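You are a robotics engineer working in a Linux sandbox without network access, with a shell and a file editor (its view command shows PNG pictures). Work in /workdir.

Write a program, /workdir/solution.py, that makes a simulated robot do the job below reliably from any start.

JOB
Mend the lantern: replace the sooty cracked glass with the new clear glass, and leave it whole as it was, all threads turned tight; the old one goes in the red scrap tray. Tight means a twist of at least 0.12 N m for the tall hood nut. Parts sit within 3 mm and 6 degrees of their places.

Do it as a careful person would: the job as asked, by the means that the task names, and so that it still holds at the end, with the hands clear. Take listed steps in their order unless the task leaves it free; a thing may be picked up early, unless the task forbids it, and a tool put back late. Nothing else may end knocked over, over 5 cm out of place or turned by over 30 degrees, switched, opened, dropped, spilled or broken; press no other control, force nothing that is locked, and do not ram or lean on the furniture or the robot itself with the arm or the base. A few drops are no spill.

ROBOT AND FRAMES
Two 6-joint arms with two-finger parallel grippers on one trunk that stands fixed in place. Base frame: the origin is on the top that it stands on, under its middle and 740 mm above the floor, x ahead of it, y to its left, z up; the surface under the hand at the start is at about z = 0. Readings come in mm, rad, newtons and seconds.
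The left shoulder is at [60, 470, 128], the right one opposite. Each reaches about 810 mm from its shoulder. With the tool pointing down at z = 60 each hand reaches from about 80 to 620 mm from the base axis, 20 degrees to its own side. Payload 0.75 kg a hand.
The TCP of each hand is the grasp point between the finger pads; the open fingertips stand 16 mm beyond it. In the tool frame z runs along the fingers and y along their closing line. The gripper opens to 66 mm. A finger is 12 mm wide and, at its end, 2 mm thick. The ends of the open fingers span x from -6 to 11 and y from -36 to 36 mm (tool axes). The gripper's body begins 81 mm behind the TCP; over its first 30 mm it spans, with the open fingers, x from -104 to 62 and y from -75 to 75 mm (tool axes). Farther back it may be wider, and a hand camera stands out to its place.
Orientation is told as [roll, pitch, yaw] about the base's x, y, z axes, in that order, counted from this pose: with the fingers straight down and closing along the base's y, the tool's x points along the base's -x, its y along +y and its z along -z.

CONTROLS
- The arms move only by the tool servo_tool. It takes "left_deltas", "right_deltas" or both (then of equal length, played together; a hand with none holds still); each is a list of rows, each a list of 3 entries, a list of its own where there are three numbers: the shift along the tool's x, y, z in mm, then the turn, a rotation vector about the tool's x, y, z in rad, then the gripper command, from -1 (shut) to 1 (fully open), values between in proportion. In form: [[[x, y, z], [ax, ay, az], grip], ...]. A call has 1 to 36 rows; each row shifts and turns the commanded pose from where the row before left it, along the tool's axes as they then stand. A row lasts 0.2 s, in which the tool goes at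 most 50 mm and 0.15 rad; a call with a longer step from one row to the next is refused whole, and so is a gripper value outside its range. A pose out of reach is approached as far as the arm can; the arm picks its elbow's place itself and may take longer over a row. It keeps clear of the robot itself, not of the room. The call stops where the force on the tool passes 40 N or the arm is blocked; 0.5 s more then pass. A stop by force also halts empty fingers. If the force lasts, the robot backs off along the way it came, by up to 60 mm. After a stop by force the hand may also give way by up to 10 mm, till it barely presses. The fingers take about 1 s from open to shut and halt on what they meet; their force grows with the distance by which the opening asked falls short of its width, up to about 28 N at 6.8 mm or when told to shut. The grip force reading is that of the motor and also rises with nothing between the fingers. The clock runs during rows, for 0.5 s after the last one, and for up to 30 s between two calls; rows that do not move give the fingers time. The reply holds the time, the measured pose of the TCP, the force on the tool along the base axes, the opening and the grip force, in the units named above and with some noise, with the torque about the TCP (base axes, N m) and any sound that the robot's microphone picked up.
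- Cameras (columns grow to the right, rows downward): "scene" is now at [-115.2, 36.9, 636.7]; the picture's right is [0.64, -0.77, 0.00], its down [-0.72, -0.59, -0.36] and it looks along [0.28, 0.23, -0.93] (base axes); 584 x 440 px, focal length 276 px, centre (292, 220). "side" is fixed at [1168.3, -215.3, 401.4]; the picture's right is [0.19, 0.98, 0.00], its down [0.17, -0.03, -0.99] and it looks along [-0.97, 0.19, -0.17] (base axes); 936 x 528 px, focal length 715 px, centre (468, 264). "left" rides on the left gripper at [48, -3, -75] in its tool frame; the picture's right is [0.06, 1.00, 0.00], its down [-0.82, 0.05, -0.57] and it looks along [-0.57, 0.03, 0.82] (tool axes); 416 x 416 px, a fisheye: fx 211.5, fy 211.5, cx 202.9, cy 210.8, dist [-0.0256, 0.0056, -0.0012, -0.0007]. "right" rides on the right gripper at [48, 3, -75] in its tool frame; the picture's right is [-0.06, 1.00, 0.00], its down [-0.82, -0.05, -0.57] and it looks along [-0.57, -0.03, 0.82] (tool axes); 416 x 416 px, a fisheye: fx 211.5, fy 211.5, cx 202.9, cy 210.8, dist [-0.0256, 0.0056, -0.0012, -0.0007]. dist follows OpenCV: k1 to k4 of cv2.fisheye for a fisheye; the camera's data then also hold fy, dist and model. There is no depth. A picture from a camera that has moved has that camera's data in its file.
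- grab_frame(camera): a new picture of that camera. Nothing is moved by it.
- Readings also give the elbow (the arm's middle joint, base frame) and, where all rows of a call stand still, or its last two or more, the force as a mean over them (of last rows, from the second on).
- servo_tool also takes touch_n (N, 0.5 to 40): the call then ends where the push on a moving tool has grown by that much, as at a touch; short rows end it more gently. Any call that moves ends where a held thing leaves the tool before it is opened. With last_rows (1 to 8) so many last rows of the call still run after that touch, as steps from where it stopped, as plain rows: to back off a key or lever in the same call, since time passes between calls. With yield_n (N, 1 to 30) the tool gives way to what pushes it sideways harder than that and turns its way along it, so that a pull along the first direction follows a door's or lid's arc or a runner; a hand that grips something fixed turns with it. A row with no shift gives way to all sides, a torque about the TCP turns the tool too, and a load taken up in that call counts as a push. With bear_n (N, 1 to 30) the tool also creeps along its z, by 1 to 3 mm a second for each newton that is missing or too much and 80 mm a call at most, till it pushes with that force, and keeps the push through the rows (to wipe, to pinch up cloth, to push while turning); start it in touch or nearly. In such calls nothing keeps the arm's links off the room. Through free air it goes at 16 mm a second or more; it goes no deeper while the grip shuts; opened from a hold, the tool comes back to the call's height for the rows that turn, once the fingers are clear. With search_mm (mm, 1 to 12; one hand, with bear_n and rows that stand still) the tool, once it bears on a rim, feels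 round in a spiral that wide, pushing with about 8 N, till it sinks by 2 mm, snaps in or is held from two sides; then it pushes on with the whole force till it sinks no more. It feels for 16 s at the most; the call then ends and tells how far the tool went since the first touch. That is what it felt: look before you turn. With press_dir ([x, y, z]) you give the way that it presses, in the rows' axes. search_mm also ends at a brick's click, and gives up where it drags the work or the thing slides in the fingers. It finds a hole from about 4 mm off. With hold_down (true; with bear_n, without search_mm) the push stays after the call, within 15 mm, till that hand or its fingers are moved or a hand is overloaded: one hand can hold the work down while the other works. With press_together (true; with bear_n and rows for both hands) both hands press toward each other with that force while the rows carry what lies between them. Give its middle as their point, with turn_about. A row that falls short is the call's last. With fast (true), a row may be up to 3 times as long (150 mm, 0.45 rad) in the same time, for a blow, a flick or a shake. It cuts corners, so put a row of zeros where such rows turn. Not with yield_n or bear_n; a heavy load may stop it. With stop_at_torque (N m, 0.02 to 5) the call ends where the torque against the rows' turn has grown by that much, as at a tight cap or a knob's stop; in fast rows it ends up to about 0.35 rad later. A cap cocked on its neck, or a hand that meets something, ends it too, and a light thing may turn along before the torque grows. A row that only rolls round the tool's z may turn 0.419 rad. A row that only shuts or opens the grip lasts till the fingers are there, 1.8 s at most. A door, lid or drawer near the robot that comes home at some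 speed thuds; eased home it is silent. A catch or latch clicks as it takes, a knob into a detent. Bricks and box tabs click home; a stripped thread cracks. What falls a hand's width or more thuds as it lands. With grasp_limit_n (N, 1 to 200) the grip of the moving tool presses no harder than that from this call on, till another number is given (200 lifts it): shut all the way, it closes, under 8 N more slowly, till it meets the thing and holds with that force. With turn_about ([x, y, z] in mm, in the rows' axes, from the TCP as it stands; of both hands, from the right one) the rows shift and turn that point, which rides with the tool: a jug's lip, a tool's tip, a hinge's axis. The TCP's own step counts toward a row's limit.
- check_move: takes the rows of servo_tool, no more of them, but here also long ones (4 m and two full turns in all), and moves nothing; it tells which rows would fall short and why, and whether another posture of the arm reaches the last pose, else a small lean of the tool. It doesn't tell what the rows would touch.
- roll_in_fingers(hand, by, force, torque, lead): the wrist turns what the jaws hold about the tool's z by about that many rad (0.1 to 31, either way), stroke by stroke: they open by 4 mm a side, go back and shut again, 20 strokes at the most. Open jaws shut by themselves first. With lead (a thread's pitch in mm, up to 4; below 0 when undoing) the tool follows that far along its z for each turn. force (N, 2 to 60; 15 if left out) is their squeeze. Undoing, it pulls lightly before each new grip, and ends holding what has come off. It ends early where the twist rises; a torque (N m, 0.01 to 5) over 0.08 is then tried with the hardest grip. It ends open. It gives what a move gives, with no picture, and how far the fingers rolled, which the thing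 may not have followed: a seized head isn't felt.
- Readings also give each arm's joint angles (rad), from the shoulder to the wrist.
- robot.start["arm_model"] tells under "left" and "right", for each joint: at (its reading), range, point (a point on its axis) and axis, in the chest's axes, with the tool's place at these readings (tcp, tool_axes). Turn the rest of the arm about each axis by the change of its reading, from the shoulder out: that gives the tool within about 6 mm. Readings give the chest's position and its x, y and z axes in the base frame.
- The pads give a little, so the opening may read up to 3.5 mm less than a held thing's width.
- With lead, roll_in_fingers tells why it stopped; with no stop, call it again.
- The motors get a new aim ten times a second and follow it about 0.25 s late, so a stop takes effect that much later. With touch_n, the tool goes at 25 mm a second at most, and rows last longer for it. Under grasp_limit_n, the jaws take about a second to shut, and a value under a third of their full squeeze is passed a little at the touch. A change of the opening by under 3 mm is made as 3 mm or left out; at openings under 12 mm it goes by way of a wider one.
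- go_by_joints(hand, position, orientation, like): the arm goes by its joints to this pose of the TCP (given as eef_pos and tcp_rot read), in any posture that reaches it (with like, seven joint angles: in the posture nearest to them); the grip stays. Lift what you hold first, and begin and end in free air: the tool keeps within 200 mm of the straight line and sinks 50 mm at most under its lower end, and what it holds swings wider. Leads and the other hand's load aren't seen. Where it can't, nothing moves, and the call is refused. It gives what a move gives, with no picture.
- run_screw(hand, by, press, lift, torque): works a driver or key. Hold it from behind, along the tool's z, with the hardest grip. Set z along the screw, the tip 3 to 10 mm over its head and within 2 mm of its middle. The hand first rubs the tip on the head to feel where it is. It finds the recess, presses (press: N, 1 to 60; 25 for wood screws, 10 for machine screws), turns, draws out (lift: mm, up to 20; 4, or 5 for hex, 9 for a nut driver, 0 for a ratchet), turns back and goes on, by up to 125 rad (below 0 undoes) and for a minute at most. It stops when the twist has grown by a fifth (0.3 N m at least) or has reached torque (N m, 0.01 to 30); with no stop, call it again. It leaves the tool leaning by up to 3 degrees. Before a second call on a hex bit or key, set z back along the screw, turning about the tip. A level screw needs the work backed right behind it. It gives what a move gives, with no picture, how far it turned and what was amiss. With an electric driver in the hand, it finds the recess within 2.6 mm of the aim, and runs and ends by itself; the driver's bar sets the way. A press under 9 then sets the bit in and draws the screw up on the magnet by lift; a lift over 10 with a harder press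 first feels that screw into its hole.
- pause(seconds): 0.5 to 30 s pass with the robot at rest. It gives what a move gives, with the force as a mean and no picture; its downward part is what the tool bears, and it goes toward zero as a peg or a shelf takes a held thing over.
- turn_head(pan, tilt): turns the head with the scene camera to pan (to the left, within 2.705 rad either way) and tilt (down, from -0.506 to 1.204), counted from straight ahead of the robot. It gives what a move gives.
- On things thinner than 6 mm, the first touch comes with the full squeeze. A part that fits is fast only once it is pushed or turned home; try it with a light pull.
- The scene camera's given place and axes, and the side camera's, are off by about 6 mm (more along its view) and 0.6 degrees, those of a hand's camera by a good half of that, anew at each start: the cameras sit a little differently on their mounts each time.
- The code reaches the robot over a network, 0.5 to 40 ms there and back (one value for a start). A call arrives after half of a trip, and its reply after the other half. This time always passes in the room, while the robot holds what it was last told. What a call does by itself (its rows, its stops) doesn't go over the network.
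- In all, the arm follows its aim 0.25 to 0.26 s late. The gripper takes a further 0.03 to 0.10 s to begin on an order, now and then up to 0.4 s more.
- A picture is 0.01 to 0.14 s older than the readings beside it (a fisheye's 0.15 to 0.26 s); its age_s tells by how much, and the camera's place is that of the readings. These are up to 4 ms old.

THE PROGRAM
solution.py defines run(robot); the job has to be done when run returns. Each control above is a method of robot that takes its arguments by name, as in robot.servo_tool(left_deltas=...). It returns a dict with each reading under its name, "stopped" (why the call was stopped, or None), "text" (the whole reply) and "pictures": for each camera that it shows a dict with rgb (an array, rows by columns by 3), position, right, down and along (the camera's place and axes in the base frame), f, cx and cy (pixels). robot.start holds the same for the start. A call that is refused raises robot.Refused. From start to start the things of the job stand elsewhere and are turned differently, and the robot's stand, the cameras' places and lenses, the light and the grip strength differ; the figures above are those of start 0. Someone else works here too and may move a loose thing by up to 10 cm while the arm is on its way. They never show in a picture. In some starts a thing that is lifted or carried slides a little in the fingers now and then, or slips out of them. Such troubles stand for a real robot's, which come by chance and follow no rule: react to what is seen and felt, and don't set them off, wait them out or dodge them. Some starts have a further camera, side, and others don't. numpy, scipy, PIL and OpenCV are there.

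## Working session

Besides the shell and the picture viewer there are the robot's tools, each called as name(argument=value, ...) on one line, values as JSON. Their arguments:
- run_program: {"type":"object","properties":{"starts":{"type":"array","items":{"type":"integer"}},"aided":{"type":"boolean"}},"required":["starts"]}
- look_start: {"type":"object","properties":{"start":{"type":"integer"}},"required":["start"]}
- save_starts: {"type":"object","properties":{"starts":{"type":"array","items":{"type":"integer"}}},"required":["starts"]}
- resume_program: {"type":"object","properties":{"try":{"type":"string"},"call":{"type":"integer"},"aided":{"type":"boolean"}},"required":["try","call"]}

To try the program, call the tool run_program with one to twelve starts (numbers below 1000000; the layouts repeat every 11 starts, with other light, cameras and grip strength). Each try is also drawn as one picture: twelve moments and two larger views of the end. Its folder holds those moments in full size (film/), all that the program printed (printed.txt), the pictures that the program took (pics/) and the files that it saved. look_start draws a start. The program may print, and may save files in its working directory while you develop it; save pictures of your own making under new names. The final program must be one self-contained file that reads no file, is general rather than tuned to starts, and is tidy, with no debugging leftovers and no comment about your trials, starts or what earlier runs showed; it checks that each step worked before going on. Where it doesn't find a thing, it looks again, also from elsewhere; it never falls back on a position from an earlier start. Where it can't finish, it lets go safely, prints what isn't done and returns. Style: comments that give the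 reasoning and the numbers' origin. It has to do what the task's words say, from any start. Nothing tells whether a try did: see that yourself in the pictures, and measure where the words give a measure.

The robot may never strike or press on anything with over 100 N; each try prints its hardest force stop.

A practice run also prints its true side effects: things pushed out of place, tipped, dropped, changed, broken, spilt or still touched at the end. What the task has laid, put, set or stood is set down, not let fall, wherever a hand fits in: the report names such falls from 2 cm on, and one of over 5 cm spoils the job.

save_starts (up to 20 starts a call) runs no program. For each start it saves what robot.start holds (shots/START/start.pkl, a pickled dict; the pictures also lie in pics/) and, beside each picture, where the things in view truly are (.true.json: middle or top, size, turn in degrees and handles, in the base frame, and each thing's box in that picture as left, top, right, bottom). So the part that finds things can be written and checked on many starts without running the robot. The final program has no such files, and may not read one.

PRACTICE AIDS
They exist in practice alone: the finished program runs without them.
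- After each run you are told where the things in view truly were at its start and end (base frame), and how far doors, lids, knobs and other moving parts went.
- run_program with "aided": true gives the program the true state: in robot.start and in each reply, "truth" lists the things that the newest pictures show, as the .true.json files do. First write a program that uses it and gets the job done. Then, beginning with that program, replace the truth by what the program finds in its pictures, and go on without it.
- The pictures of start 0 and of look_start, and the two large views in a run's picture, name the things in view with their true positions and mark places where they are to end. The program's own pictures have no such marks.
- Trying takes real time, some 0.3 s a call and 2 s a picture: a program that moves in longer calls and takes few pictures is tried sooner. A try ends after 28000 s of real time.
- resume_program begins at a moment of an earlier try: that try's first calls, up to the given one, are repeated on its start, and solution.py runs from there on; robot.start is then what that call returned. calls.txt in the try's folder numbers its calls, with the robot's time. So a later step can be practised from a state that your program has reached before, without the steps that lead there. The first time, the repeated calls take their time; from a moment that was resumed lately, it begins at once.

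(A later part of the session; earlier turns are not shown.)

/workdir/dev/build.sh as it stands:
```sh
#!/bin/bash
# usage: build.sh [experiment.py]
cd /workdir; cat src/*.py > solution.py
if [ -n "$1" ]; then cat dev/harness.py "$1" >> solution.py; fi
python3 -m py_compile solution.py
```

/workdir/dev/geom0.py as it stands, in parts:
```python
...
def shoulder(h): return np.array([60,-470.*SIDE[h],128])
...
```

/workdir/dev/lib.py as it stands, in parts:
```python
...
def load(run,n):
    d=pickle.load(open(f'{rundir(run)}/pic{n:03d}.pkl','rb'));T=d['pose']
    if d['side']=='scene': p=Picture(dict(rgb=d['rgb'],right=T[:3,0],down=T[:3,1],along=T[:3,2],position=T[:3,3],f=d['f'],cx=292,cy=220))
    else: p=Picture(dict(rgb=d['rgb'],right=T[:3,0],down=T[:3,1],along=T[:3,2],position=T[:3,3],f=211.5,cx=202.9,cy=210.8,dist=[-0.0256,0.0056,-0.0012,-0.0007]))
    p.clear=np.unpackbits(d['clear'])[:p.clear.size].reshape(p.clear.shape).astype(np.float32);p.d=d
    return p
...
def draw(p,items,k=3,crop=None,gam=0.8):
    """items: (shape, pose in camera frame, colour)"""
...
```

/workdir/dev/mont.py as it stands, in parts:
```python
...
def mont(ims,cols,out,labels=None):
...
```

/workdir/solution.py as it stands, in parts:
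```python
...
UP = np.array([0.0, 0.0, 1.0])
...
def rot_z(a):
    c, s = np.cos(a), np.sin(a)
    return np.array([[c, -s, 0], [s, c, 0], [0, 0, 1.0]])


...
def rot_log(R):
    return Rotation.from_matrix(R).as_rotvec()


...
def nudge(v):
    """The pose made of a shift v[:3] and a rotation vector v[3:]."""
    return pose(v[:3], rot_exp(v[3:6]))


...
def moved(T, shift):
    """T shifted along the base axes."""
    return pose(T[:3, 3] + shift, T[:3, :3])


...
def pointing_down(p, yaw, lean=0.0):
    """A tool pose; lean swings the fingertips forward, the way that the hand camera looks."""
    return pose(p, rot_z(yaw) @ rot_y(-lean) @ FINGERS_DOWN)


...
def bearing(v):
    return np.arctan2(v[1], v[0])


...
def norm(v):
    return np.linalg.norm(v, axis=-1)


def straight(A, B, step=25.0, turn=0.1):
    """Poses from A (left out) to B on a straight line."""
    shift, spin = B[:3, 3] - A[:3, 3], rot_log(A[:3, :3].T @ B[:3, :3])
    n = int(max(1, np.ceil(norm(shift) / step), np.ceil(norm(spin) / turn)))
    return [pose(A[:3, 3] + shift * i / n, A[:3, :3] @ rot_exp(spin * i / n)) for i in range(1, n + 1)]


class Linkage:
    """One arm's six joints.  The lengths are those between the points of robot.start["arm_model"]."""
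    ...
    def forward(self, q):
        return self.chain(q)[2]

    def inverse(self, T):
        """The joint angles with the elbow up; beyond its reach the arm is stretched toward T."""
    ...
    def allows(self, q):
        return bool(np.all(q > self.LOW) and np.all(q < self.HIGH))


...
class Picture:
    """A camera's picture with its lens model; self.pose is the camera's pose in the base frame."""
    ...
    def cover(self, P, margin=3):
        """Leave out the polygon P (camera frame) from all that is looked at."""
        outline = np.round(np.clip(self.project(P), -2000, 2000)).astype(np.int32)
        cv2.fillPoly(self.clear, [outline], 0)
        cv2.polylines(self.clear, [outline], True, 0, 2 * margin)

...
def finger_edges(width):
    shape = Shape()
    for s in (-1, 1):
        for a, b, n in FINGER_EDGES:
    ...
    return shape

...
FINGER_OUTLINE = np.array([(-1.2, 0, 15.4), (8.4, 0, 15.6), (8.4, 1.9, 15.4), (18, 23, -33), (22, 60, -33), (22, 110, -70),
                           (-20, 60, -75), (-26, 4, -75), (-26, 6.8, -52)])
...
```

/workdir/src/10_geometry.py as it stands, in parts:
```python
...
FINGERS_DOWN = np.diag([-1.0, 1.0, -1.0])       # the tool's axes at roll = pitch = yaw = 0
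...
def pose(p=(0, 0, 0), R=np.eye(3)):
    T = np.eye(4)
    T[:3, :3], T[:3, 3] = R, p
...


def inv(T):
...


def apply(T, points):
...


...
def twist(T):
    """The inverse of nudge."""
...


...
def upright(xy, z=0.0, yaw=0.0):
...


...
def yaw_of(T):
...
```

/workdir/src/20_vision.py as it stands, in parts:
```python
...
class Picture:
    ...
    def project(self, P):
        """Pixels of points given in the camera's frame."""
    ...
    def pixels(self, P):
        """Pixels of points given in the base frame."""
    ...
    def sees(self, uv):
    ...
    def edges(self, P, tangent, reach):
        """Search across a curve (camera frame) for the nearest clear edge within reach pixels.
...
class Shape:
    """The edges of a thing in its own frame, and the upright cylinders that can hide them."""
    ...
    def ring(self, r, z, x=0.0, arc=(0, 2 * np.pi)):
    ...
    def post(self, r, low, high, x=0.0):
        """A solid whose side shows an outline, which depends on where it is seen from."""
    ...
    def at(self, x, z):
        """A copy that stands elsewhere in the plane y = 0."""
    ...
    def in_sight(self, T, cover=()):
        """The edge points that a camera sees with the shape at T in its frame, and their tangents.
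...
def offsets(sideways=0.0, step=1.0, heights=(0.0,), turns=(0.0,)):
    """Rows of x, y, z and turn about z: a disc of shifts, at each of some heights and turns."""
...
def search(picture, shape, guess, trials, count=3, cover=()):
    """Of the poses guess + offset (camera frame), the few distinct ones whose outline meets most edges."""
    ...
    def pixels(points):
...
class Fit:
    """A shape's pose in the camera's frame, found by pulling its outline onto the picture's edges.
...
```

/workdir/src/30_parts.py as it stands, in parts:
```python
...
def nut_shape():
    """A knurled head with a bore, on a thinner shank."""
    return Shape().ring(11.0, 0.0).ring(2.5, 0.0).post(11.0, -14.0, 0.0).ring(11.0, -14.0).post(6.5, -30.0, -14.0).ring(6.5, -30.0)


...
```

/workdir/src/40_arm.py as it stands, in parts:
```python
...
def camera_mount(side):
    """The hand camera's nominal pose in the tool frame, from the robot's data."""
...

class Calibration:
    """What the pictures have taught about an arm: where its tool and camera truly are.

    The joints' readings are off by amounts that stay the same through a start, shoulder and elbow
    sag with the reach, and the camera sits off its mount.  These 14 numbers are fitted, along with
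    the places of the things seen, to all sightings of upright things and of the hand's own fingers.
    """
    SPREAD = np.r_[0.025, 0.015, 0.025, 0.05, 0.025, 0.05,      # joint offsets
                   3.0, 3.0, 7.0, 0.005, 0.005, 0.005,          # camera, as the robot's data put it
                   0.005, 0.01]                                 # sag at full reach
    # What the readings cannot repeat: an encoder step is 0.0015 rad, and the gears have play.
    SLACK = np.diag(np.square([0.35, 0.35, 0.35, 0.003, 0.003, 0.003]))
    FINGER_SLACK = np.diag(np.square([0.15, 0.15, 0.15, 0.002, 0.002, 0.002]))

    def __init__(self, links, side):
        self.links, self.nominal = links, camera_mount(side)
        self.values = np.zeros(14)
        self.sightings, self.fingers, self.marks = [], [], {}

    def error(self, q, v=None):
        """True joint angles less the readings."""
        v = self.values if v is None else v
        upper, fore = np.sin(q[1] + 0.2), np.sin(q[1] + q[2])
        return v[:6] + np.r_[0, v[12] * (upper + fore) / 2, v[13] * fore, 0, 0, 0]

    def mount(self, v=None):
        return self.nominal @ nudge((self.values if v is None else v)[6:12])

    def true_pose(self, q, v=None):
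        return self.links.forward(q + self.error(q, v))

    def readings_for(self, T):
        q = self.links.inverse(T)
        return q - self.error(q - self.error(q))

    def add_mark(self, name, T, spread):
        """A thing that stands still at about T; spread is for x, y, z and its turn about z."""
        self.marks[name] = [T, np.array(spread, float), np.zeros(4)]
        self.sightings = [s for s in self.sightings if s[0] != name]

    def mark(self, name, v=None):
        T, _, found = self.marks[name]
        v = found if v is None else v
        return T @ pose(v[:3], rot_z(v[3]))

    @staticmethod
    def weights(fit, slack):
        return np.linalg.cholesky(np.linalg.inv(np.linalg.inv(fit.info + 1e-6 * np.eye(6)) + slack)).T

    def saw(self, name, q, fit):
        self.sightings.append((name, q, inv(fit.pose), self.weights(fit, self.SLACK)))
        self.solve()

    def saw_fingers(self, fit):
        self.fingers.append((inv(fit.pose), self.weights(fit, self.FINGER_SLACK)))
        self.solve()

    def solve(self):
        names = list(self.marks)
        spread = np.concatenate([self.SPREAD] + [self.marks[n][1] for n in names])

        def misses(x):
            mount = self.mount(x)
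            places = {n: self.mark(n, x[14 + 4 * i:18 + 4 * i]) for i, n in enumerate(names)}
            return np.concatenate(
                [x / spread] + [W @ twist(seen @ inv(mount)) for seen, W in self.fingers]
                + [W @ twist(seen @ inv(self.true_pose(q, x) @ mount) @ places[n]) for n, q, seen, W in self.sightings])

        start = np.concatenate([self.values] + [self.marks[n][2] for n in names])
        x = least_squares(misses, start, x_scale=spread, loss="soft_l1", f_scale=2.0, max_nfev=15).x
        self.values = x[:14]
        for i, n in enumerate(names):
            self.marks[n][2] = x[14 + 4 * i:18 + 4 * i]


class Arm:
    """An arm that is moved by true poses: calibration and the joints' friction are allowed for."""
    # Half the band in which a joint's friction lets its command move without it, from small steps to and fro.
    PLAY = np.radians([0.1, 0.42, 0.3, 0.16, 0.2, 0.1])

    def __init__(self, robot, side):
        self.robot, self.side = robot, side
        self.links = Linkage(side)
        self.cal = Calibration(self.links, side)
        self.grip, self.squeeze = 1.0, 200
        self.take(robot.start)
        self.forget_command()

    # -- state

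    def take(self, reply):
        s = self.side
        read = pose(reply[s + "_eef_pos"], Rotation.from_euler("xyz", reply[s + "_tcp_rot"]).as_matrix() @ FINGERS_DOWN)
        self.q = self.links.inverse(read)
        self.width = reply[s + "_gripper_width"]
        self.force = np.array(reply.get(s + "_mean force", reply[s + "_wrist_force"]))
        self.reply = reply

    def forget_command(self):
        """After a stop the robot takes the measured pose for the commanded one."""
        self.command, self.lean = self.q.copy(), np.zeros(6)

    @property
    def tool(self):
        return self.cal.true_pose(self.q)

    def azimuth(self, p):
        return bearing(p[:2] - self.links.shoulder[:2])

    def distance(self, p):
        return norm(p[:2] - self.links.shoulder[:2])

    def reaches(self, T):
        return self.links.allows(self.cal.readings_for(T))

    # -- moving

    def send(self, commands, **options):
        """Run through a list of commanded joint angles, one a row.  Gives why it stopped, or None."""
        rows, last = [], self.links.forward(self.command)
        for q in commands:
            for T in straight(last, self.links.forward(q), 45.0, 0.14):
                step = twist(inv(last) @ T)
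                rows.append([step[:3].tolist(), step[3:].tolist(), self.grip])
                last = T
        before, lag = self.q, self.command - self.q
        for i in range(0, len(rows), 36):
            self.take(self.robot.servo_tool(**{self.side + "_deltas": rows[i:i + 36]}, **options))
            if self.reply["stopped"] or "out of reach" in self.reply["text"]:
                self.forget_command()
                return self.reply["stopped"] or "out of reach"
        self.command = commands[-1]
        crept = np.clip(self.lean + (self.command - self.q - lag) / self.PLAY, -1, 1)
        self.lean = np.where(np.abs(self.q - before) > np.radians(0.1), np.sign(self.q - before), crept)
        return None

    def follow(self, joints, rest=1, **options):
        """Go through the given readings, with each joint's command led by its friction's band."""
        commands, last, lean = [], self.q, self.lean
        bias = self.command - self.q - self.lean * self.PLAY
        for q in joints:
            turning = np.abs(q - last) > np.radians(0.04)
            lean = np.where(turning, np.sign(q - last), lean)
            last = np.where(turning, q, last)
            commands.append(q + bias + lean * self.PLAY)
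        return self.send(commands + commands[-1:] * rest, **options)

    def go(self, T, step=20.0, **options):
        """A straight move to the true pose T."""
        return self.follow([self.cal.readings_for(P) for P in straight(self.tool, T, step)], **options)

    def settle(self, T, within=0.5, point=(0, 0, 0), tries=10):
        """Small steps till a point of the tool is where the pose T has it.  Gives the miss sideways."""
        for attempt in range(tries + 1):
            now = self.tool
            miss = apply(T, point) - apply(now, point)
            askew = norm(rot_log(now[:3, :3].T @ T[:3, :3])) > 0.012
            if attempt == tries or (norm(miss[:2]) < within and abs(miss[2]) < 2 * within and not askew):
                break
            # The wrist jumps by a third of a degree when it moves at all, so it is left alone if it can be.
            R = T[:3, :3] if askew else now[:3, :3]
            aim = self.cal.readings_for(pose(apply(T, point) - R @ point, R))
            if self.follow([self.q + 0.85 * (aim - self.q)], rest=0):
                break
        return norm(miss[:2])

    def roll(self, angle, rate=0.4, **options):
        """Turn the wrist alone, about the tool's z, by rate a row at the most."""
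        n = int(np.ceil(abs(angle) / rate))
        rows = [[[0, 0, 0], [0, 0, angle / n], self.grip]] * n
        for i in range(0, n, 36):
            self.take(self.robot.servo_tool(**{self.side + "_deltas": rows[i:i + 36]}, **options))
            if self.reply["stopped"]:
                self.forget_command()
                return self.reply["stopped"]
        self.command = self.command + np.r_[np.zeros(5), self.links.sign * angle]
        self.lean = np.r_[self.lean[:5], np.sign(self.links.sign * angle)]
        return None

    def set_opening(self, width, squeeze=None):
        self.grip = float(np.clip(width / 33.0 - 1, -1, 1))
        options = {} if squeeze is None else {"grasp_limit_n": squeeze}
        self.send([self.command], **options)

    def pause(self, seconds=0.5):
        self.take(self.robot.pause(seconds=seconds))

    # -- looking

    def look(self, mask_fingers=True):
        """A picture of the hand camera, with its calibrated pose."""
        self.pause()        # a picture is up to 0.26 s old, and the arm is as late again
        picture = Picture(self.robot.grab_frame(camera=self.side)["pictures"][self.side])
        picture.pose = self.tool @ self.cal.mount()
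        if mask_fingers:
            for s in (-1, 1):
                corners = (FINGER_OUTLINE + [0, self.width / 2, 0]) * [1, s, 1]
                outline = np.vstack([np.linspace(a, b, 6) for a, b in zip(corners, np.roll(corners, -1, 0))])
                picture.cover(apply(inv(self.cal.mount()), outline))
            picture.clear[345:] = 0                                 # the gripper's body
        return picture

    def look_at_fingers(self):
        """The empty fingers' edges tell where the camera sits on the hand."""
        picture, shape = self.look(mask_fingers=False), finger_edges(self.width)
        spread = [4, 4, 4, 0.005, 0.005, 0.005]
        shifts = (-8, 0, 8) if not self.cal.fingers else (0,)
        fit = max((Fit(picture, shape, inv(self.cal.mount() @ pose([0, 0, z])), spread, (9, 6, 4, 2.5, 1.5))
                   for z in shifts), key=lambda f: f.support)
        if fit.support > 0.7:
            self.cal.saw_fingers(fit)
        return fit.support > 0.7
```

View /workdir/dev/m.png

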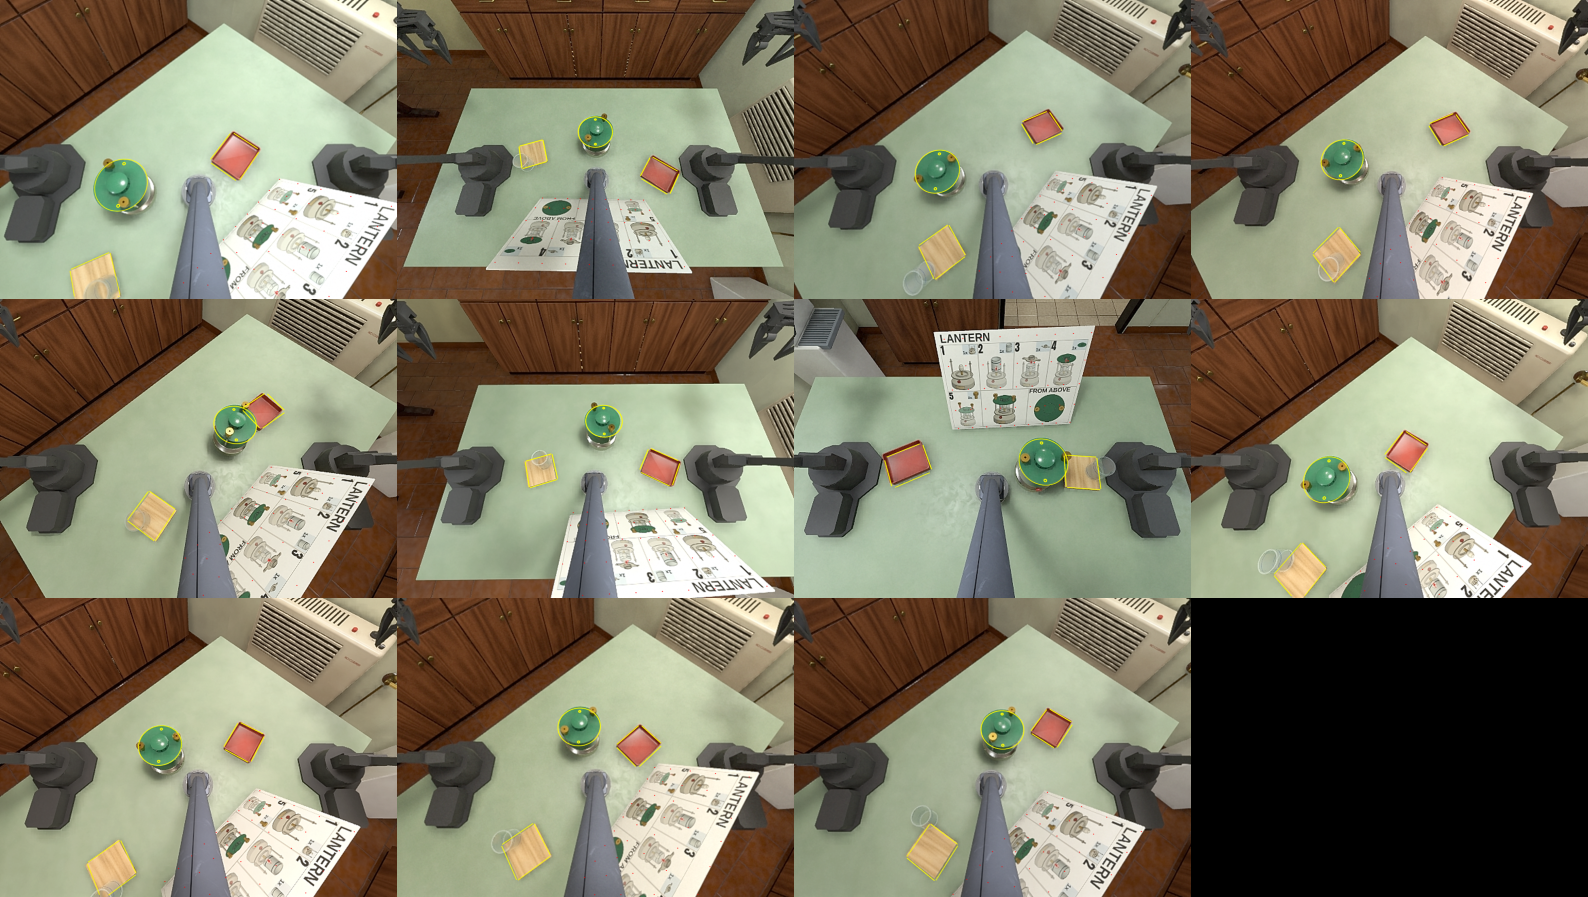

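```bash
cd /workdir/dev; cat > t9.py <<'E'
from lib import *
L=pickle.load(open('/workdir/runs/007_start3/L.pkl','rb'));L=upright(L[:2,3],149,yaw_of(L))
def lant(*parts): return Shape(TANK.shape,*[k.shape.at(x,k.seat-149) for k,x in parts])
G,C,H=(GLASS,0),(COLLAR,0),(HOOD,0)
ims=[]
def go(run,n,sh,T,spread,held=None,crop=200):
    p=load(run,n);g=inv(p.pose)@T;cov=[(held[0].shape,inv(p.d['mount'])@held[1])] if held else ()
    f=max((Fit(p,sh,X,spread,(4,2.5,1.5),cov) for X in search(p,sh,g,offsets(4,1.),3,cov)),key=lambda f:f.support)
    print(run,n,'sup %.2f n %d'%(f.support,f.seen),twist(inv(g)@f.pose)*[1,1,1,57,57,57])
    ims.append(cv2.resize(draw(p,[(sh.in_sight(f.pose,cov)[0],f.pose,(255,0,0))],3,crop),(400,400),interpolation=cv2.INTER_AREA));return p,f
up=[3,3,1,.005,.005,.04]
for n in (29,30,31): go('009',n,lant(),L,up)
for n in (13,15): go('009',n,lant(G),L,up)
for n in (50,51): go('007',n,lant(G,C),L,up)
go('007',38,lant(G,C,H),L,up)
def hand(run,n,k,yaw=0,crop=240):
    p=load(run,n);T=p.pose@inv(p.d['mount'])@pose([0,0,k.grip_z],FINGERS_DOWN);return go(run,n,k.shape,T,[2,2,2,.03,.03,.03],crop=crop)
hand('009',3,COLLAR);hand('009',7,COLLAR);hand('009',8,COLLAR);hand('007',44,HOOD,crop=280);hand('009',24,GLASS,crop=170);hand('007',20,NUT,crop=90);hand('007',19,NUT,crop=90)
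go('009',36,GLASS.shape,upright((-236,181),78),[3,3,2,.1,.1,.1],crop=130)
mont(ims,4,'m.png')
E
python3 t9.py
```

```text
009 29 sup 0.83 n 217 [ 0.22  0.31  0.35 -0.07 -0.12  0.12]
009 30 sup 0.85 n 217 [ 0.32  0.46 -0.38 -0.2   0.07  0.06]
009 31 sup 0.76 n 231 [ 0.07  0.41  0.64 -0.04 -0.44  0.51]
009 13 sup 0.77 n 384 [ 0.2   0.08 -0.46 -0.13 -0.11  0.08]
009 15 sup 0.70 n 383 [ 0.28  0.2  -0.07 -0.18 -0.09  0.16]
007 50 sup 0.82 n 385 [ 0.13  0.1   0.12 -0.1   0.13  0.1 ]
007 51 sup 0.81 n 382 [ 0.1   0.27  0.2   0.06 -0.14  0.12]
007 38 sup 0.90 n 190 [ 0.11  0.05  0.38  0.17 -0.03 -0.22]
009 3 sup 0.91 n 231 [-0.21 -0.08  0.33  0.38  0.38  0.25]
009 7 sup 0.93 n 231 [-0.26 -0.04  0.32  0.28 -0.11  0.33]
009 8 sup 0.87 n 231 [-0.3  -0.04  0.41  0.18 -0.2   0.28]
007 44 sup 0.94 n 142 [-0.43  0.03  0.68  0.41  0.22  0.2 ]
009 24 sup 0.91 n 119 [ 0.02  0.04  0.44 -0.18  0.33  0.  ]
007 20 sup 0.72 n 53 [ 1.21 -0.01 -1.17 -0.43  1.85  0.  ]
007 19 sup 0.70 n 53 [ 1.68 -0.09 -1.89 -0.27  2.01  0.01]
009 36 sup 0.98 n 167 [-0.8   1.94 -0.64  0.88 -0.19  0.01]
```

View /workdir/dev/m.png

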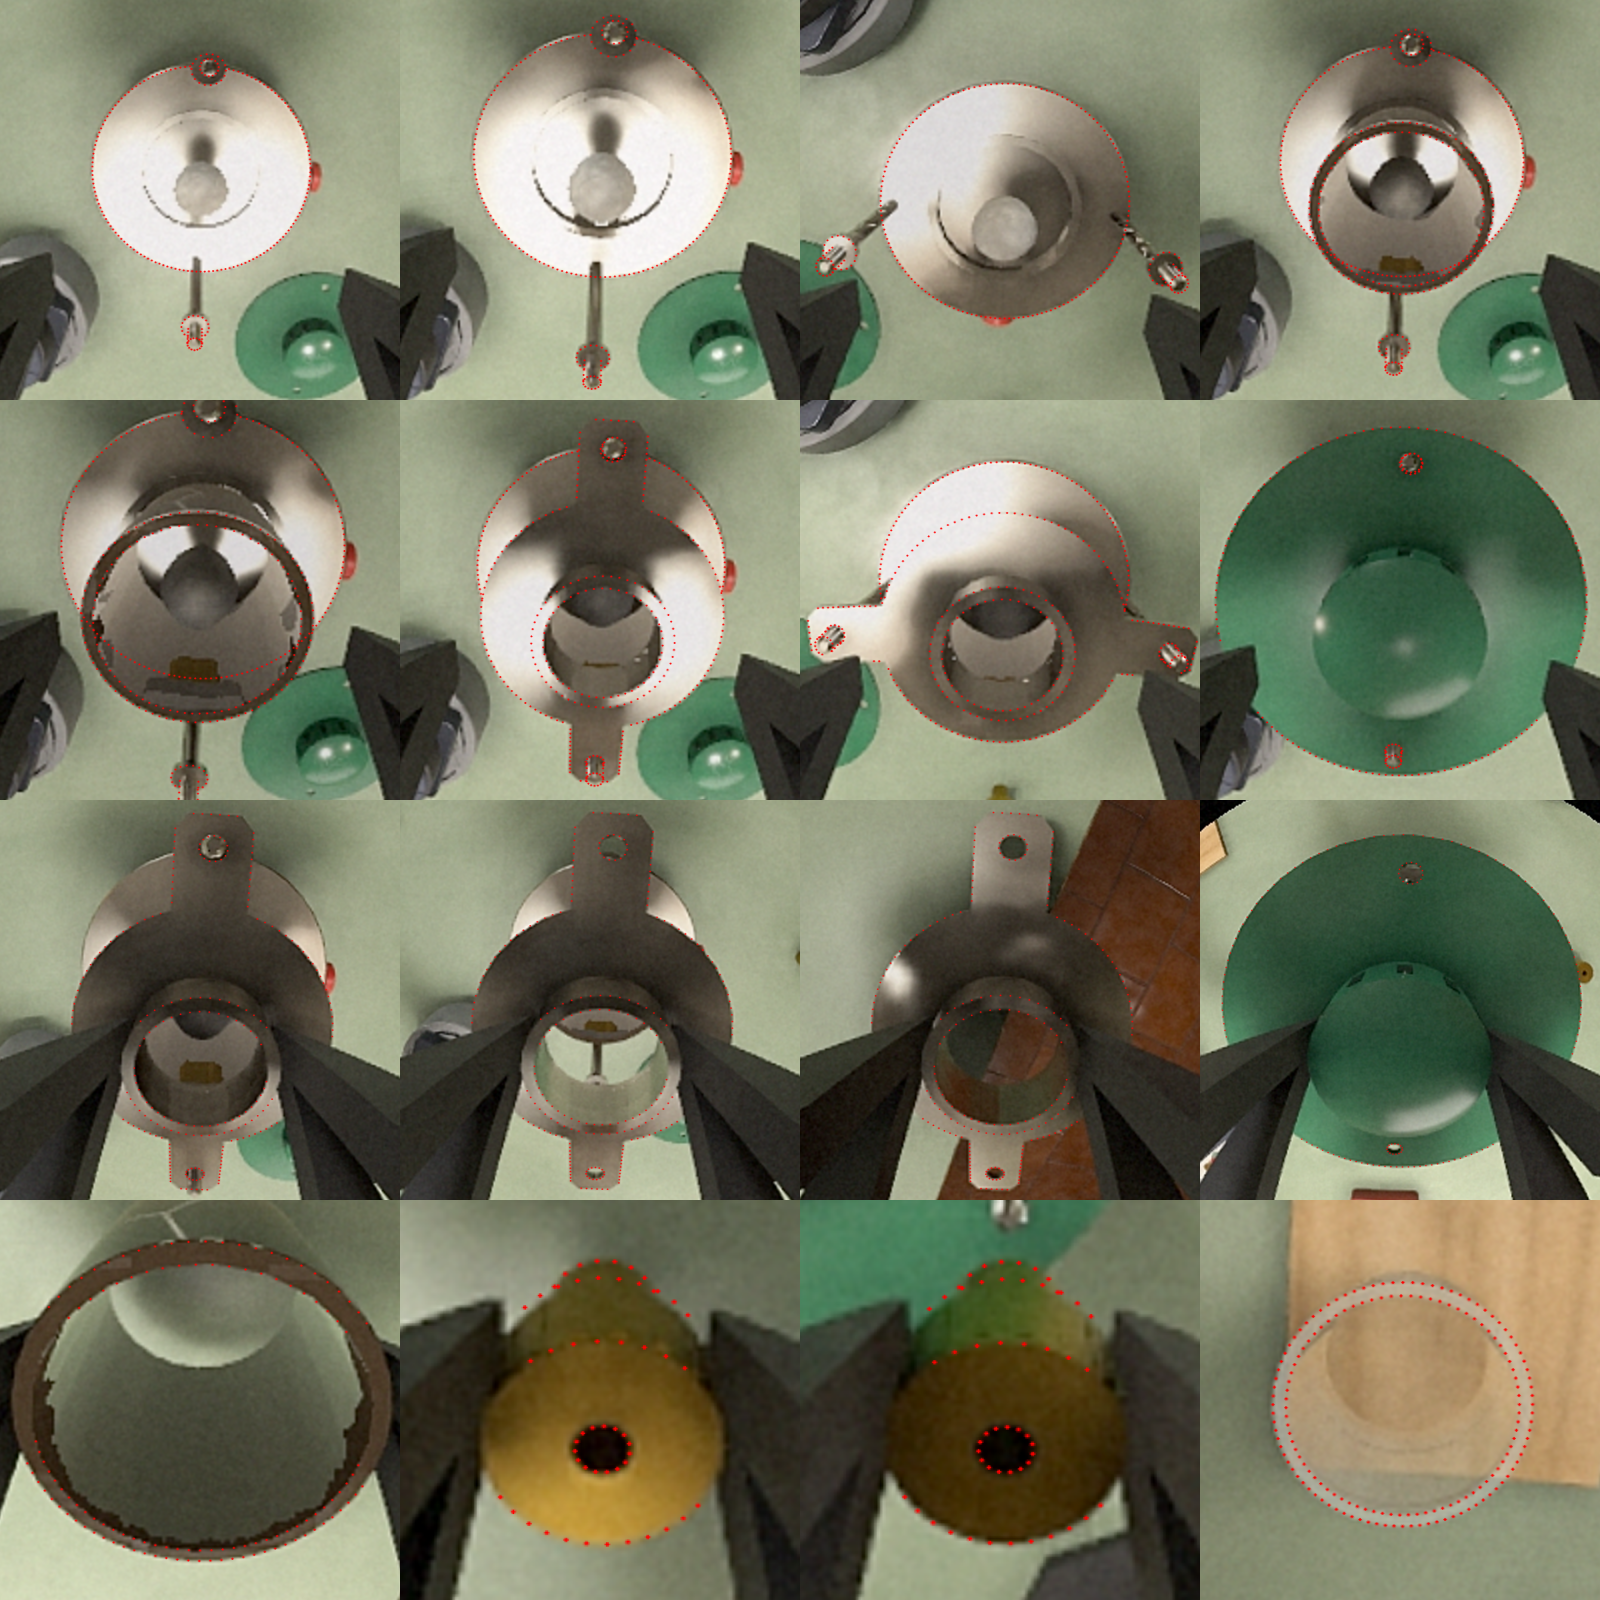

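```bash
cd /workdir/dev; cat > t10.py <<'E'
from lib import *
# nut on the lantern before the first stroke (both ends), and on the table with open fingers
def ringres(p,T,r,z,arc=(0,2*np.pi)):
    sh=Shape().ring(r,z,arc=arc);sh.solids=NUT.shape.solids if z<0 else []
    P,t=sh.in_sight(T);uv0=p.project(apply(T,P));k=p.sees(uv0);P,t=P[k],t[k]
    uv,n,st=p.edges(apply(T,P),t@T[:3,:3].T,2.0);out=p.project(apply(T,P*[1+1/r,1+1/r,1]))-p.project(apply(T,P));s=(out*n).sum(1)
    d=((uv-p.project(apply(T,P)))*n).sum(1)/s;return P[st>8],d[st>8]
Ls={10:None,24:None}
for n,side in((10,1),(24,-1)):
    p=load('007',n);L=p.d['marks']['lantern'];L=upright(L[:2,3],149,yaw_of(L))
    sh=Shape(*[k.shape.at(x,k.seat-149) for k,x in((HOOD,0),(NUT,-52),(NUT,52))][:2 if n==24 else 3])
    g=inv(p.pose)@L;f=max((Fit(p,sh,X,[2,2,.1,.003,.003,.04],(4,2.5,1.5)) for X in search(p,sh,g,offsets(6,1.,turns=(-.04,0,.04)))),key=lambda f:f.support)
    T=f.pose@pose([52*side,0,23]);T=Fit(p,Shape().ring(11,0).ring(2.5,0),T,[1,1,.01,.001,.001,.001],(3,2,1.5)).pose
    print(n,f.support,(inv(f.pose)@T)[:3,3])
    for r,z in((11,0),(2.5,0),(11,-12),(6.5,-30)):
        P,d=ringres(p,T,r,z);print('  ',r,z,len(d),np.median(d) if len(d) else None,d[:14])
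for n in (22,36):
    p=load('007',n);T=inv(p.pose)@upright((p.pose@inv(p.d['mount']))[:2,3],30)
    T=Fit(p,Shape().ring(11,0).ring(2.5,0),search(p,Shape().ring(11,0).ring(2.5,0),T,offsets(6,.5))[0],[1,1,.01,.001,.001,.001],(3,2,1.5)).pose;print(n)
    for r,z in((11,0),(2.5,0),(11,-12),(6.5,-30)):
        P,d=ringres(p,T,r,z);print('  ',r,z,len(d),np.median(d) if len(d) else None,d[:14])
ims=[]
for run,n in(('009',31),('009',33),('009',32)):
    p=load(run,n);c=p.pixels(np.array([-80,270,15.] if n!=31 else [228.5,231,15])).astype(int);c=np.clip(c,20,395);ims.append(draw(p,[],10,[c[0]-20,c[1]-20,c[0]+20,c[1]+20]))
p=load('008',10);ims.append(draw(p,[],6,[225,225,290,290]))
mont(ims,4,'m.png')
E
python3 t10.py
```

```text
10 0.875 [51.87 -0.01 23.  ]
   11 0 34 -0.042602462936411456 [-0.07 -0.01 -0.05 -0.19 -0.06  0.27 -0.03 -0.13  0.01  0.11  0.32  0.34 -0.11 -0.17]
   2.5 0 15 0.18884337995672704 [0.24 0.36 0.27 0.16 0.2  0.07 0.13 0.   0.14 0.13 0.19 0.32 0.26 0.24]
   11 -12 13 -0.05971936844239124 [-0.07 -0.04 -0.04 -0.32 -0.24 -0.06  0.72  0.15 -0.08 -0.46 -0.06 -0.15  0.06]
   6.5 -30 6 -0.2077073592434699 [ 0.24 -0.31 -0.27 -0.2  -0.22 -0.11]
24 0.8113207547169812 [-52.02   0.    23.  ]
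   11 0 33 0.015300623650761366 [-0.08  0.1   0.07  0.   -0.09  0.04 -0.06  0.02  0.05  0.12  0.05  0.38 -0.    0.79]
   2.5 0 15 0.20965298511736435 [0.05 0.2  0.18 0.21 0.2  0.26 0.24 0.27 0.19 0.29 0.35 0.23 0.33 0.19]
   11 -12 14 0.046577284982067785 [-0.71 -0.18 -0.22  0.06  0.04  0.09  0.15  0.09  0.21  0.18  0.05  0.05 -0.7  -0.17]
   6.5 -30 5 0.1708934708149427 [0.2  0.17 0.26 0.01 0.01]
22
   11 0 31 0.044191537971589145 [-0.02 -0.06 -0.03  0.11  0.19  0.29 -0.01  0.25  0.23  0.13  0.15 -0.    0.08 -0.33]
   2.5 0 15 0.236490916349844 [0.17 0.16 0.24 0.19 0.26 0.18 0.2  0.24 0.35 0.31 0.23 0.33 0.29 0.23]
   11 -12 11 0.10600906971067461 [ 0.24  0.4   0.16  0.11  0.33  0.1  -0.16  0.08  0.04 -0.04  0.32]
   6.5 -30 2 0.06580853532906969 [0.09 0.04]
36
   11 0 31 0.04954309209856226 [ 0.33 -0.1   0.11 -0.02 -0.01  0.16  0.19 -0.    0.33  0.19  0.02  0.07 -0.01 -0.04]
   2.5 0 15 0.279732189577978 [0.18 0.22 0.15 0.27 0.21 0.26 0.28 0.25 0.35 0.38 0.35 0.38 0.34 0.35]
   11 -12 11 0.15775631704818932 [ 0.47  1.03  0.51  0.16 -0.05 -0.38  0.17  0.21 -0.44 -0.23 -0.02]
   6.5 -30 4 0.06668492997226699 [0.05 0.06 0.13 0.07]
```

View /workdir/dev/m.png

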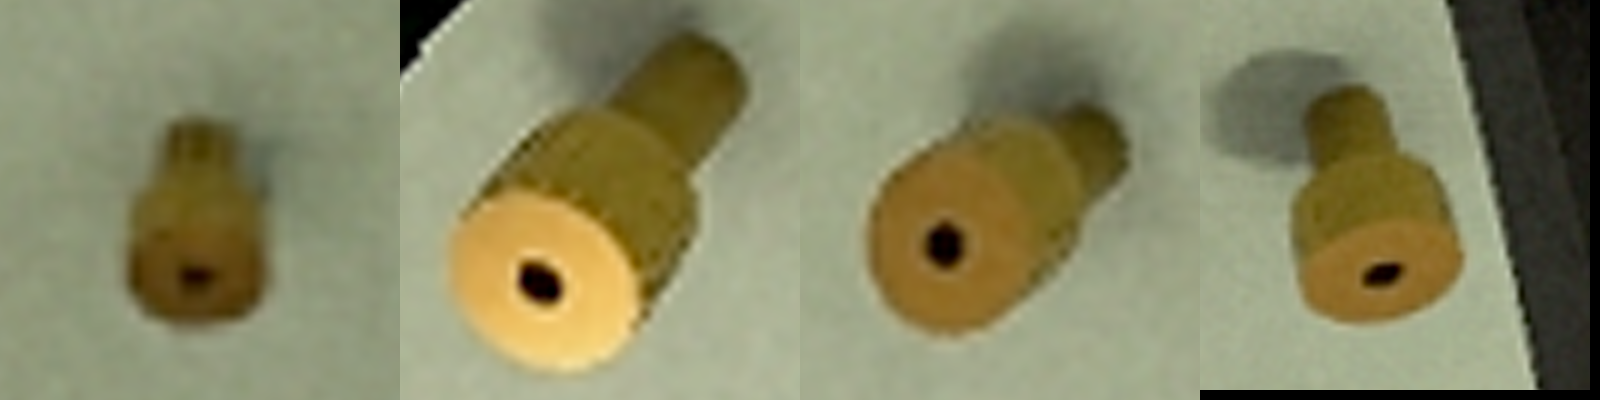

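```bash
cd /workdir; python3 - <<'E'
s=open('src/30_parts.py').read()
s=s.replace('''    return Shape().ring(11.0, 0.0).ring(2.5, 0.0).post(11.0, -14.0, 0.0).ring(11.0, -14.0).post(6.5, -30.0, -14.0).ring(6.5, -30.0)''',
'''    head = Shape().ring(11.0, 0.0).ring(2.7, 0.0).post(11.0, -12.0, 0.0).ring(11.0, -12.0)
    return head.post(6.5, -30.0, -12.0).ring(6.5, -30.0)''')
open('src/30_parts.py','w').write(s)

s=open('src/40_arm.py').read()
a=s.index('class Arm:')
cal=s[:a]
cal=cal[:cal.index('class Calibration')]+'''class Calibration:
    """What the pictures have taught about an arm: where its tool and camera truly are.

    The joints' readings are off by amounts that stay the same through a start, shoulder and elbow
    sag with the reach, and the camera sits off its mount.  These 14 numbers are fitted, along with
    the place of one upright thing (the mark), to sightings of it and of the hand's own fingers.
    """
    SPREAD = np.r_[0.025, 0.015, 0.025, 0.05, 0.025, 0.05,      # joint offsets: together the stated 2 to 6 degrees
                   3.0, 3.0, 7.0, 0.005, 0.005, 0.005,          # camera: the stated 3 mm and 0.3 degrees
                   0.005, 0.01,                                 # sag at full reach
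                   8.0, 8.0, 0.2, 0.1]                          # the mark: x, y as surveyed, its known height, its turn
    # What the readings cannot repeat: an encoder step is 0.0015 rad, and the gears have play.
    SLACK = np.diag(np.square([0.35, 0.35, 0.35, 0.003, 0.003, 0.003]))
    FINGER_SLACK = np.diag(np.square([0.15, 0.15, 0.15, 0.002, 0.002, 0.002]))

    def __init__(self, links, side):
        self.links, self.nominal = links, camera_mount(side)
        self.values, self.surveyed = np.zeros(18), np.eye(4)
        self.sightings, self.fingers = [], []

    def error(self, q, v=None):
        """True joint angles less the readings."""
        v = self.values if v is None else v
        upper, fore = np.sin(q[1] + 0.2), np.sin(q[1] + q[2])
        return v[:6] + np.r_[0, v[12] * (upper + fore) / 2, v[13] * fore, 0, 0, 0]

    def mount(self, v=None):
        return self.nominal @ nudge((self.values if v is None else v)[6:12])

    def mark(self, v=None):
        v = self.values if v is None else v
        return self.surveyed @ pose(v[14:17], rot_z(v[17]))

    def true_pose(self, q, v=None):
        return self.links.forward(q + self.error(q, v))

    def readings_for(self, T):
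        q = self.links.inverse(T)
        return q - self.error(q - self.error(q))

    def begin(self, mark):
        """Start afresh on a mark that stands at about this pose."""
        self.surveyed, self.sightings = mark, []
        self.values[14:] = 0

    @staticmethod
    def weights(fit, slack):
        return np.linalg.cholesky(np.linalg.inv(np.linalg.inv(fit.info + 1e-6 * np.eye(6)) + slack)).T

    def saw_mark(self, q, fit):
        """Take in a sighting.  Gives the worst of all sightings' misses, in units of their expected scatter."""
        self.sightings.append((q, inv(fit.pose), self.weights(fit, self.SLACK)))
        return self.solve()

    def saw_fingers(self, fit):
        self.fingers.append((inv(fit.pose), self.weights(fit, self.FINGER_SLACK)))
        self.solve()

    def solve(self):
        def misses(v):
            mount, mark = self.mount(v), self.mark(v)
            return np.concatenate(
                [v / self.SPREAD] + [W @ twist(seen @ inv(mount)) for seen, W in self.fingers]
                + [W @ twist(seen @ inv(self.true_pose(q, v) @ mount) @ mark) for q, seen, W in self.sightings])

        self.values = least_squares(misses, self.values, x_scale=self.SPREAD, loss="soft_l1", f_scale=2.0, max_nfev=20).x
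        return np.abs(misses(self.values)[len(self.values):]).max()


'''
open('src/40_arm.py','w').write(cal+'''class Arm:
    """An arm that is moved by true poses: calibration and the joints' friction are allowed for."""
    # Half the band in which a joint's friction lets its command move without it, from small steps to and fro.
    PLAY = np.radians([0.1, 0.42, 0.3, 0.16, 0.2, 0.1])

    def __init__(self, robot, side):
        self.robot, self.side = robot, side
        self.links = Linkage(side)
        self.cal = Calibration(self.links, side)
        self.load, self.grasp = None, None          # the thing that it holds, and that thing's pose in the tool frame
        self.take(robot.start)
        self.grip = float(np.clip(self.width / 33.0 - 1, -1, 1))
        self.forget_command()

    # -- state

    def take(self, reply):
        s = self.side
        axes = Rotation.from_euler("xyz", reply[s + "_tcp_rot"]).as_matrix() @ FINGERS_DOWN
        self.q = self.links.inverse(pose(reply[s + "_eef_pos"], axes))
        self.width = reply[s + "_gripper_width"]
        self.force = np.array(reply.get(s + "_mean force", reply[s + "_wrist_force"]))
        self.twisting = -np.array(reply[s + "_ft_torque"]) @ axes[:, 2]     # N m against a roll about the tool's z
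        self.reply = reply

    def forget_command(self):
        """After a stop the robot takes the measured pose for the commanded one."""
        self.command, self.lean = self.q.copy(), np.zeros(6)

    @property
    def tool(self):
        return self.cal.true_pose(self.q)

    def azimuth(self, p):
        return bearing(p[:2] - self.links.shoulder[:2])

    def distance(self, p):
        return norm(p[:2] - self.links.shoulder[:2])

    def reaches(self, T):
        return self.links.allows(self.cal.readings_for(T))

    # -- moving

    def rows(self, commands, step=45.0, turn=0.14):
        """The rows that lead through these joint angles; the robot takes 50 mm and 0.15 rad a row."""
        rows, last = [], self.links.forward(self.command)
        for q in commands:
            for T in straight(last, self.links.forward(q), step, turn):
                change = twist(inv(last) @ T)
                rows.append([change[:3].tolist(), change[3:].tolist(), self.grip])
                last = T
        return rows

    def run_rows(self, rows, **options):
        """Gives why the rows did not run to their end, or None."""
        for i in range(0, len(rows), 36):
            self.take(self.robot.servo_tool(**{self.side + "_deltas": rows[i:i + 36]}, **options))
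            if self.reply["stopped"] or "out of reach" in self.reply["text"]:
                self.forget_command()
                return self.reply["stopped"] or "out of reach"
        return None

    def keeps_clear(self, poses):
        """Whether the robot would run through these poses without meeting its own body."""
        rows = self.rows([self.cal.readings_for(T) for T in poses], 1000.0, 1.0)
        return "short" not in self.robot.check_move(**{self.side + "_deltas": rows})["text"]

    def send(self, commands, **options):
        """Run through a list of commanded joint angles.  Gives why it stopped, or None."""
        before, lag = self.q, self.command - self.q
        stopped = self.run_rows(self.rows(commands), **options)
        if not stopped:
            self.command = commands[-1]
            crept = np.clip(self.lean + (self.command - self.q - lag) / self.PLAY, -1, 1)
            self.lean = np.where(np.abs(self.q - before) > np.radians(0.1), np.sign(self.q - before), crept)
        return stopped

    def follow(self, joints, rest=1, **options):
        """Go through the given readings, with each joint's command led by its friction's band."""
        commands, last, lean = [], self.q, self.lean
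        bias = self.command - self.q - self.lean * self.PLAY
        for q in joints:
            turning = np.abs(q - last) > np.radians(0.04)
            lean = np.where(turning, np.sign(q - last), lean)
            last = np.where(turning, q, last)
            commands.append(q + bias + lean * self.PLAY)
        return self.send(commands + commands[-1:] * rest, **options)

    def go(self, T, step=10.0, **options):
        """A straight move to the true pose T."""
        return self.follow([self.cal.readings_for(P) for P in straight(self.tool, T, step)], **options)

    def miss(self, T, point):
        """How far a point of the tool is from where the pose T has it, and the turn that is missing (base axes)."""
        now = self.tool
        return apply(T, point) - apply(now, point), rot_log(T[:3, :3] @ now[:3, :3].T)

    def creep(self, shift, turn, point):
        """A small shift of a point of the tool, and a turn about the vertical, with the wrist's bends left alone.

        Those two joints stick and then jump by half a degree, which is 2 mm at the fingertips.
        """
        now = self.tool
        joints = [0, 1, 2, 5] if turn else [0, 1, 2]
        effects = []
        for j in joints:
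            T = self.cal.true_pose(self.q + 1e-4 * np.eye(6)[j])
            effects.append(np.r_[apply(T, point) - apply(now, point), rot_log(T[:3, :3] @ now[:3, :3].T)[2]] / 1e-4)
        q = self.q.copy()
        q[joints] += 0.8 * np.linalg.solve(np.array(effects).T[:len(joints)], np.r_[shift, turn][:len(joints)])
        return self.follow([q], rest=0)

    def settle(self, T, point=(0, 0, 0), within=0.4, arm=0.0, heights=1.2):
        """Small steps till a point of the tool is where the pose T has it.  Gives the miss sideways.

        arm is how far from that point something else has to be in place, so that the turn about the vertical
        counts too.  The joints stick and slip, so each step is partly chance, and the demand eases as steps are spent.
        """
        for attempt in range(20):
            shift, turn = self.miss(T, point)
            slack = within * (1 + attempt / 8)
            high, turned = abs(shift[2]) > heights * (1 + attempt / 8), abs(turn[2]) * arm > 0.8 * slack
            if attempt < 4 and norm(turn[:2]) > 0.015:
                stopped = self.follow([self.q + 0.85 * (self.cal.readings_for(T) - self.q)], rest=0)
            elif high or turned or norm(shift[:2]) > slack:
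                stopped = self.creep(shift * [1, 1, high], turn[2] * turned, point)
            else:
                break
            if stopped:
                break
        return norm(self.miss(T, point)[0][:2])

    def lower(self, T, point, entry=0.0, within=0.4, arm=0.0, beyond=5.0):
        """Let what is held down toward the pose T till it bears on something.

        It is steered over its place till it is entry above T, where it meets what guides it; the hand starts
        6 mm or more above that.  Gives the height over T at which it bore, or None if it met nothing.
        """
        pushes, lags, steered = [], [], False
        for _ in range(60):
            shift = self.miss(T, point)[0]
            height = -shift[2]
            if height < -beyond:
                return None
            if not steered and height < entry + 3.5:
                self.settle(moved(T, height * UP), point, within, arm, heights=3.0)
                steered = True
                continue
            aim = moved(T, height * UP) if not steered else self.tool
            if self.follow([self.cal.readings_for(moved(aim, -1.8 * UP))], rest=0):
                break
            # Sinking freely, the force reads the joints' friction alone, steady to about 1 N; the arm gives 2 N a mm.
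            if len(pushes) >= 2 and self.force[2] > np.median(pushes[:5]) + 5.0:
                self.send([self.q + np.median(lags[:5], axis=0)])       # take the push off before the fingers open
                break
            pushes.append(self.force[2])
            lags.append(self.command - self.q)
        return -self.miss(T, point)[0][2]

    def roll(self, angle, rate=0.4, **options):
        """Turn the wrist alone, about the tool's z, by rate a row at the most."""
        n = int(np.ceil(abs(angle) / rate))
        stopped = self.run_rows([[[0, 0, 0], [0, 0, angle / n], self.grip]] * n, **options) if n else None
        if n and not stopped:
            self.command = self.command + np.r_[np.zeros(5), self.links.sign * angle]
            self.lean = np.r_[self.lean[:5], np.sign(self.links.sign * angle)]
        return stopped

    def open_to(self, width):
        self.grip = float(np.clip(width / 33.0 - 1, -1, 1))
        self.send([self.command])

    def shut(self, squeeze):
        self.grip = -1.0
        self.send([self.command], grasp_limit_n=squeeze)

    def pause(self, seconds=0.5):
        self.take(self.robot.pause(seconds=seconds))

    # -- looking

    def look(self, mask_fingers=True):
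        """A picture of the hand camera, with its calibrated pose."""
        self.pause()        # a picture is up to 0.26 s old, and the arm is as late again
        picture = Picture(self.robot.grab_frame(camera=self.side)["pictures"][self.side])
        picture.pose = self.tool @ self.cal.mount()
        if mask_fingers:
            for s in (-1, 1):
                corners = (FINGER_OUTLINE + [0, self.width / 2, 0]) * [1, s, 1]
                outline = np.vstack([np.linspace(a, b, 6) for a, b in zip(corners, np.roll(corners, -1, 0))])
                picture.cover(apply(inv(self.cal.mount()), outline))
            picture.clear[345:] = 0                                 # the gripper's body
        return picture

    def look_at_fingers(self):
        """The empty fingers' edges tell where the camera sits on the hand."""
        picture, shape = self.look(mask_fingers=False), finger_edges(self.width)
        spread = [4, 4, 4, 0.005, 0.005, 0.005]
        shifts = (-8, 0, 8) if not self.cal.fingers else (0,)
        fit = max((Fit(picture, shape, inv(self.cal.mount() @ pose([0, 0, z])), spread, (9, 6, 4, 2.5, 1.5))
                   for z in shifts), key=lambda f: f.support)
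        if fit.support > 0.7:
            self.cal.saw_fingers(fit)


''')
E
cat > dev/e7.py <<'E'
def run(robot):
    a=Arm(robot,'right')
    for p,y,l in [((58,-331,70),1.57,0),((58,-331,70),0,0),((58,-331,70),1.57,-.3),((58,-331,70),1.57,-.5),((58,-331,70),.7,-.3),((58,-331,70),3,0),((300,-331,70),0.5,0),((300,200,70),1.2,0)]:
        T=pointing_down(p,y,l);rows=a.rows([a.cal.readings_for(X) for X in (moved(T,150*UP),moved(T,40*UP),T)],1000,1.)
        r=robot.check_move(right_deltas=rows);print(p,y,l,a.reaches(T),a.links.inverse(T).round(2),list(r),r['text'][:420])
E
dev/build.sh; cat dev/e7.py >> solution.py
```

```text
(no output)
```

run_program(starts=[6], aided=true)

```text
start 6: the program ran to its end; ended at 0 s after 8 calls; force stops 0; side effects: none; picture: runs/012_start6/film.png
truly, at the start (base frame, mm): lantern tank middle [55.0, -135.0, 75.0], turned -87.0 degrees; new clear glass middle [58.0, -331.0, 43.0], turned 44.0 degrees; green hood middle [56.0, -135.0, 154.0], turned -87.0 degrees; tall hood nut middle [53.0, -83.0, 157.0], turned -87.0 degrees; tall hood nut middle [59.0, -187.0, 157.0], turned -87.0 degrees; sooty cracked glass middle [56.0, -135.0, 101.0], turned -87.0 degrees; scrap top [90.0, 280.0, 4.0], turned -65.0 degrees; red scrap tray middle [90.0, 280.0, 13.0], turned -65.0 degrees; spare glass board middle [57.0, -289.0, 4.0], turned -95.0 degrees
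truly, at the end (base frame, mm): lantern tank middle [55.0, -135.0, 75.0], turned -87.0 degrees; new clear glass middle [58.0, -331.0, 43.0], turned 44.0 degrees; green hood middle [56.0, -135.0, 154.0], turned -87.0 degrees; tall hood nut middle [53.0, -83.0, 157.0], turned -87.0 degrees; tall hood nut middle [59.0, -187.0, 157.0], turned -87.0 degrees; sooty cracked glass middle [56.0, -135.0, 101.0], turned -87.0 degrees; scrap top [90.0, 280.0, 4.0], turned -65.0 degrees; red scrap tray middle [90.0, 280.0, 13.0], turned -65.0 degrees; spare glass board middle [57.0, -289.0, 4.0], turned -95.0 degrees
(58, -331, 70) 1.57 0 True [ 1.59 -0.63  2.67  0.    1.1   0.02] ['stopped', 'text', 'every row is in reach', 'truth', 'pictures'] every row is in reach
(58, -331, 70) 0 0 True [ 1.59 -0.63  2.67  0.    1.1   1.59] ['stopped', 'text', 'right hand would fall short', 'truth', 'pictures'] right hand would fall short: row 3 (row 3: the arm would meet the robot's body; short by 37.0 mm and 0.0 rad; no clear posture reaches the last pose from here)
(58, -331, 70) 1.57 -0.3 True [ 1.58 -0.36  2.53  0.    1.27  0.01] ['stopped', 'text', 'every row is in reach', 'truth', 'pictures'] every row is in reach
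(58, -331, 70) 1.57 -0.5 True [ 1.58 -0.19  2.44  0.    1.39  0.01] ['stopped', 'text', 'every row is in reach', 'truth', 'pictures'] every row is in reach
(58, -331, 70) 0.7 -0.3 True [ 1.33 -0.42  2.58  0.19  1.24  0.55] ['stopped', 'text', 'right hand would fall short', 'truth', 'pictures'] right hand would fall short: row 3 (row 3: the arm would meet the robot's body; short by 33.0 mm and 0.0 rad; no clear posture reaches the last pose from here; it does with the tool turned by [-0.192, -0.157, 0.07] rad about the base axes)
(58, -331, 70) 3 0 True [ 1.59 -0.63  2.67  0.    1.1  -1.41] ['stopped', 'text', 'right hand would fall short', 'truth', 'pictures'] right hand would fall short: row 5 (row 5: the arm would meet the robot's body; short by 35.0 mm and 0.0 rad; no clear posture reaches the last pose from here)
(300, -331, 70) 0.5 0 True [ 0.52 -0.11  2.26  0.    1.    0.02] ['stopped', 'text', 'every row is in reach', 'truth', 'pictures'] every row is in reach
(300, 200, 70) 1.2 0 False [1.23 1.18 0.2  0.   1.77 0.03] ['stopped', 'text', 'every row is in reach', 'truth', 'pictures'] every row is in reach
```

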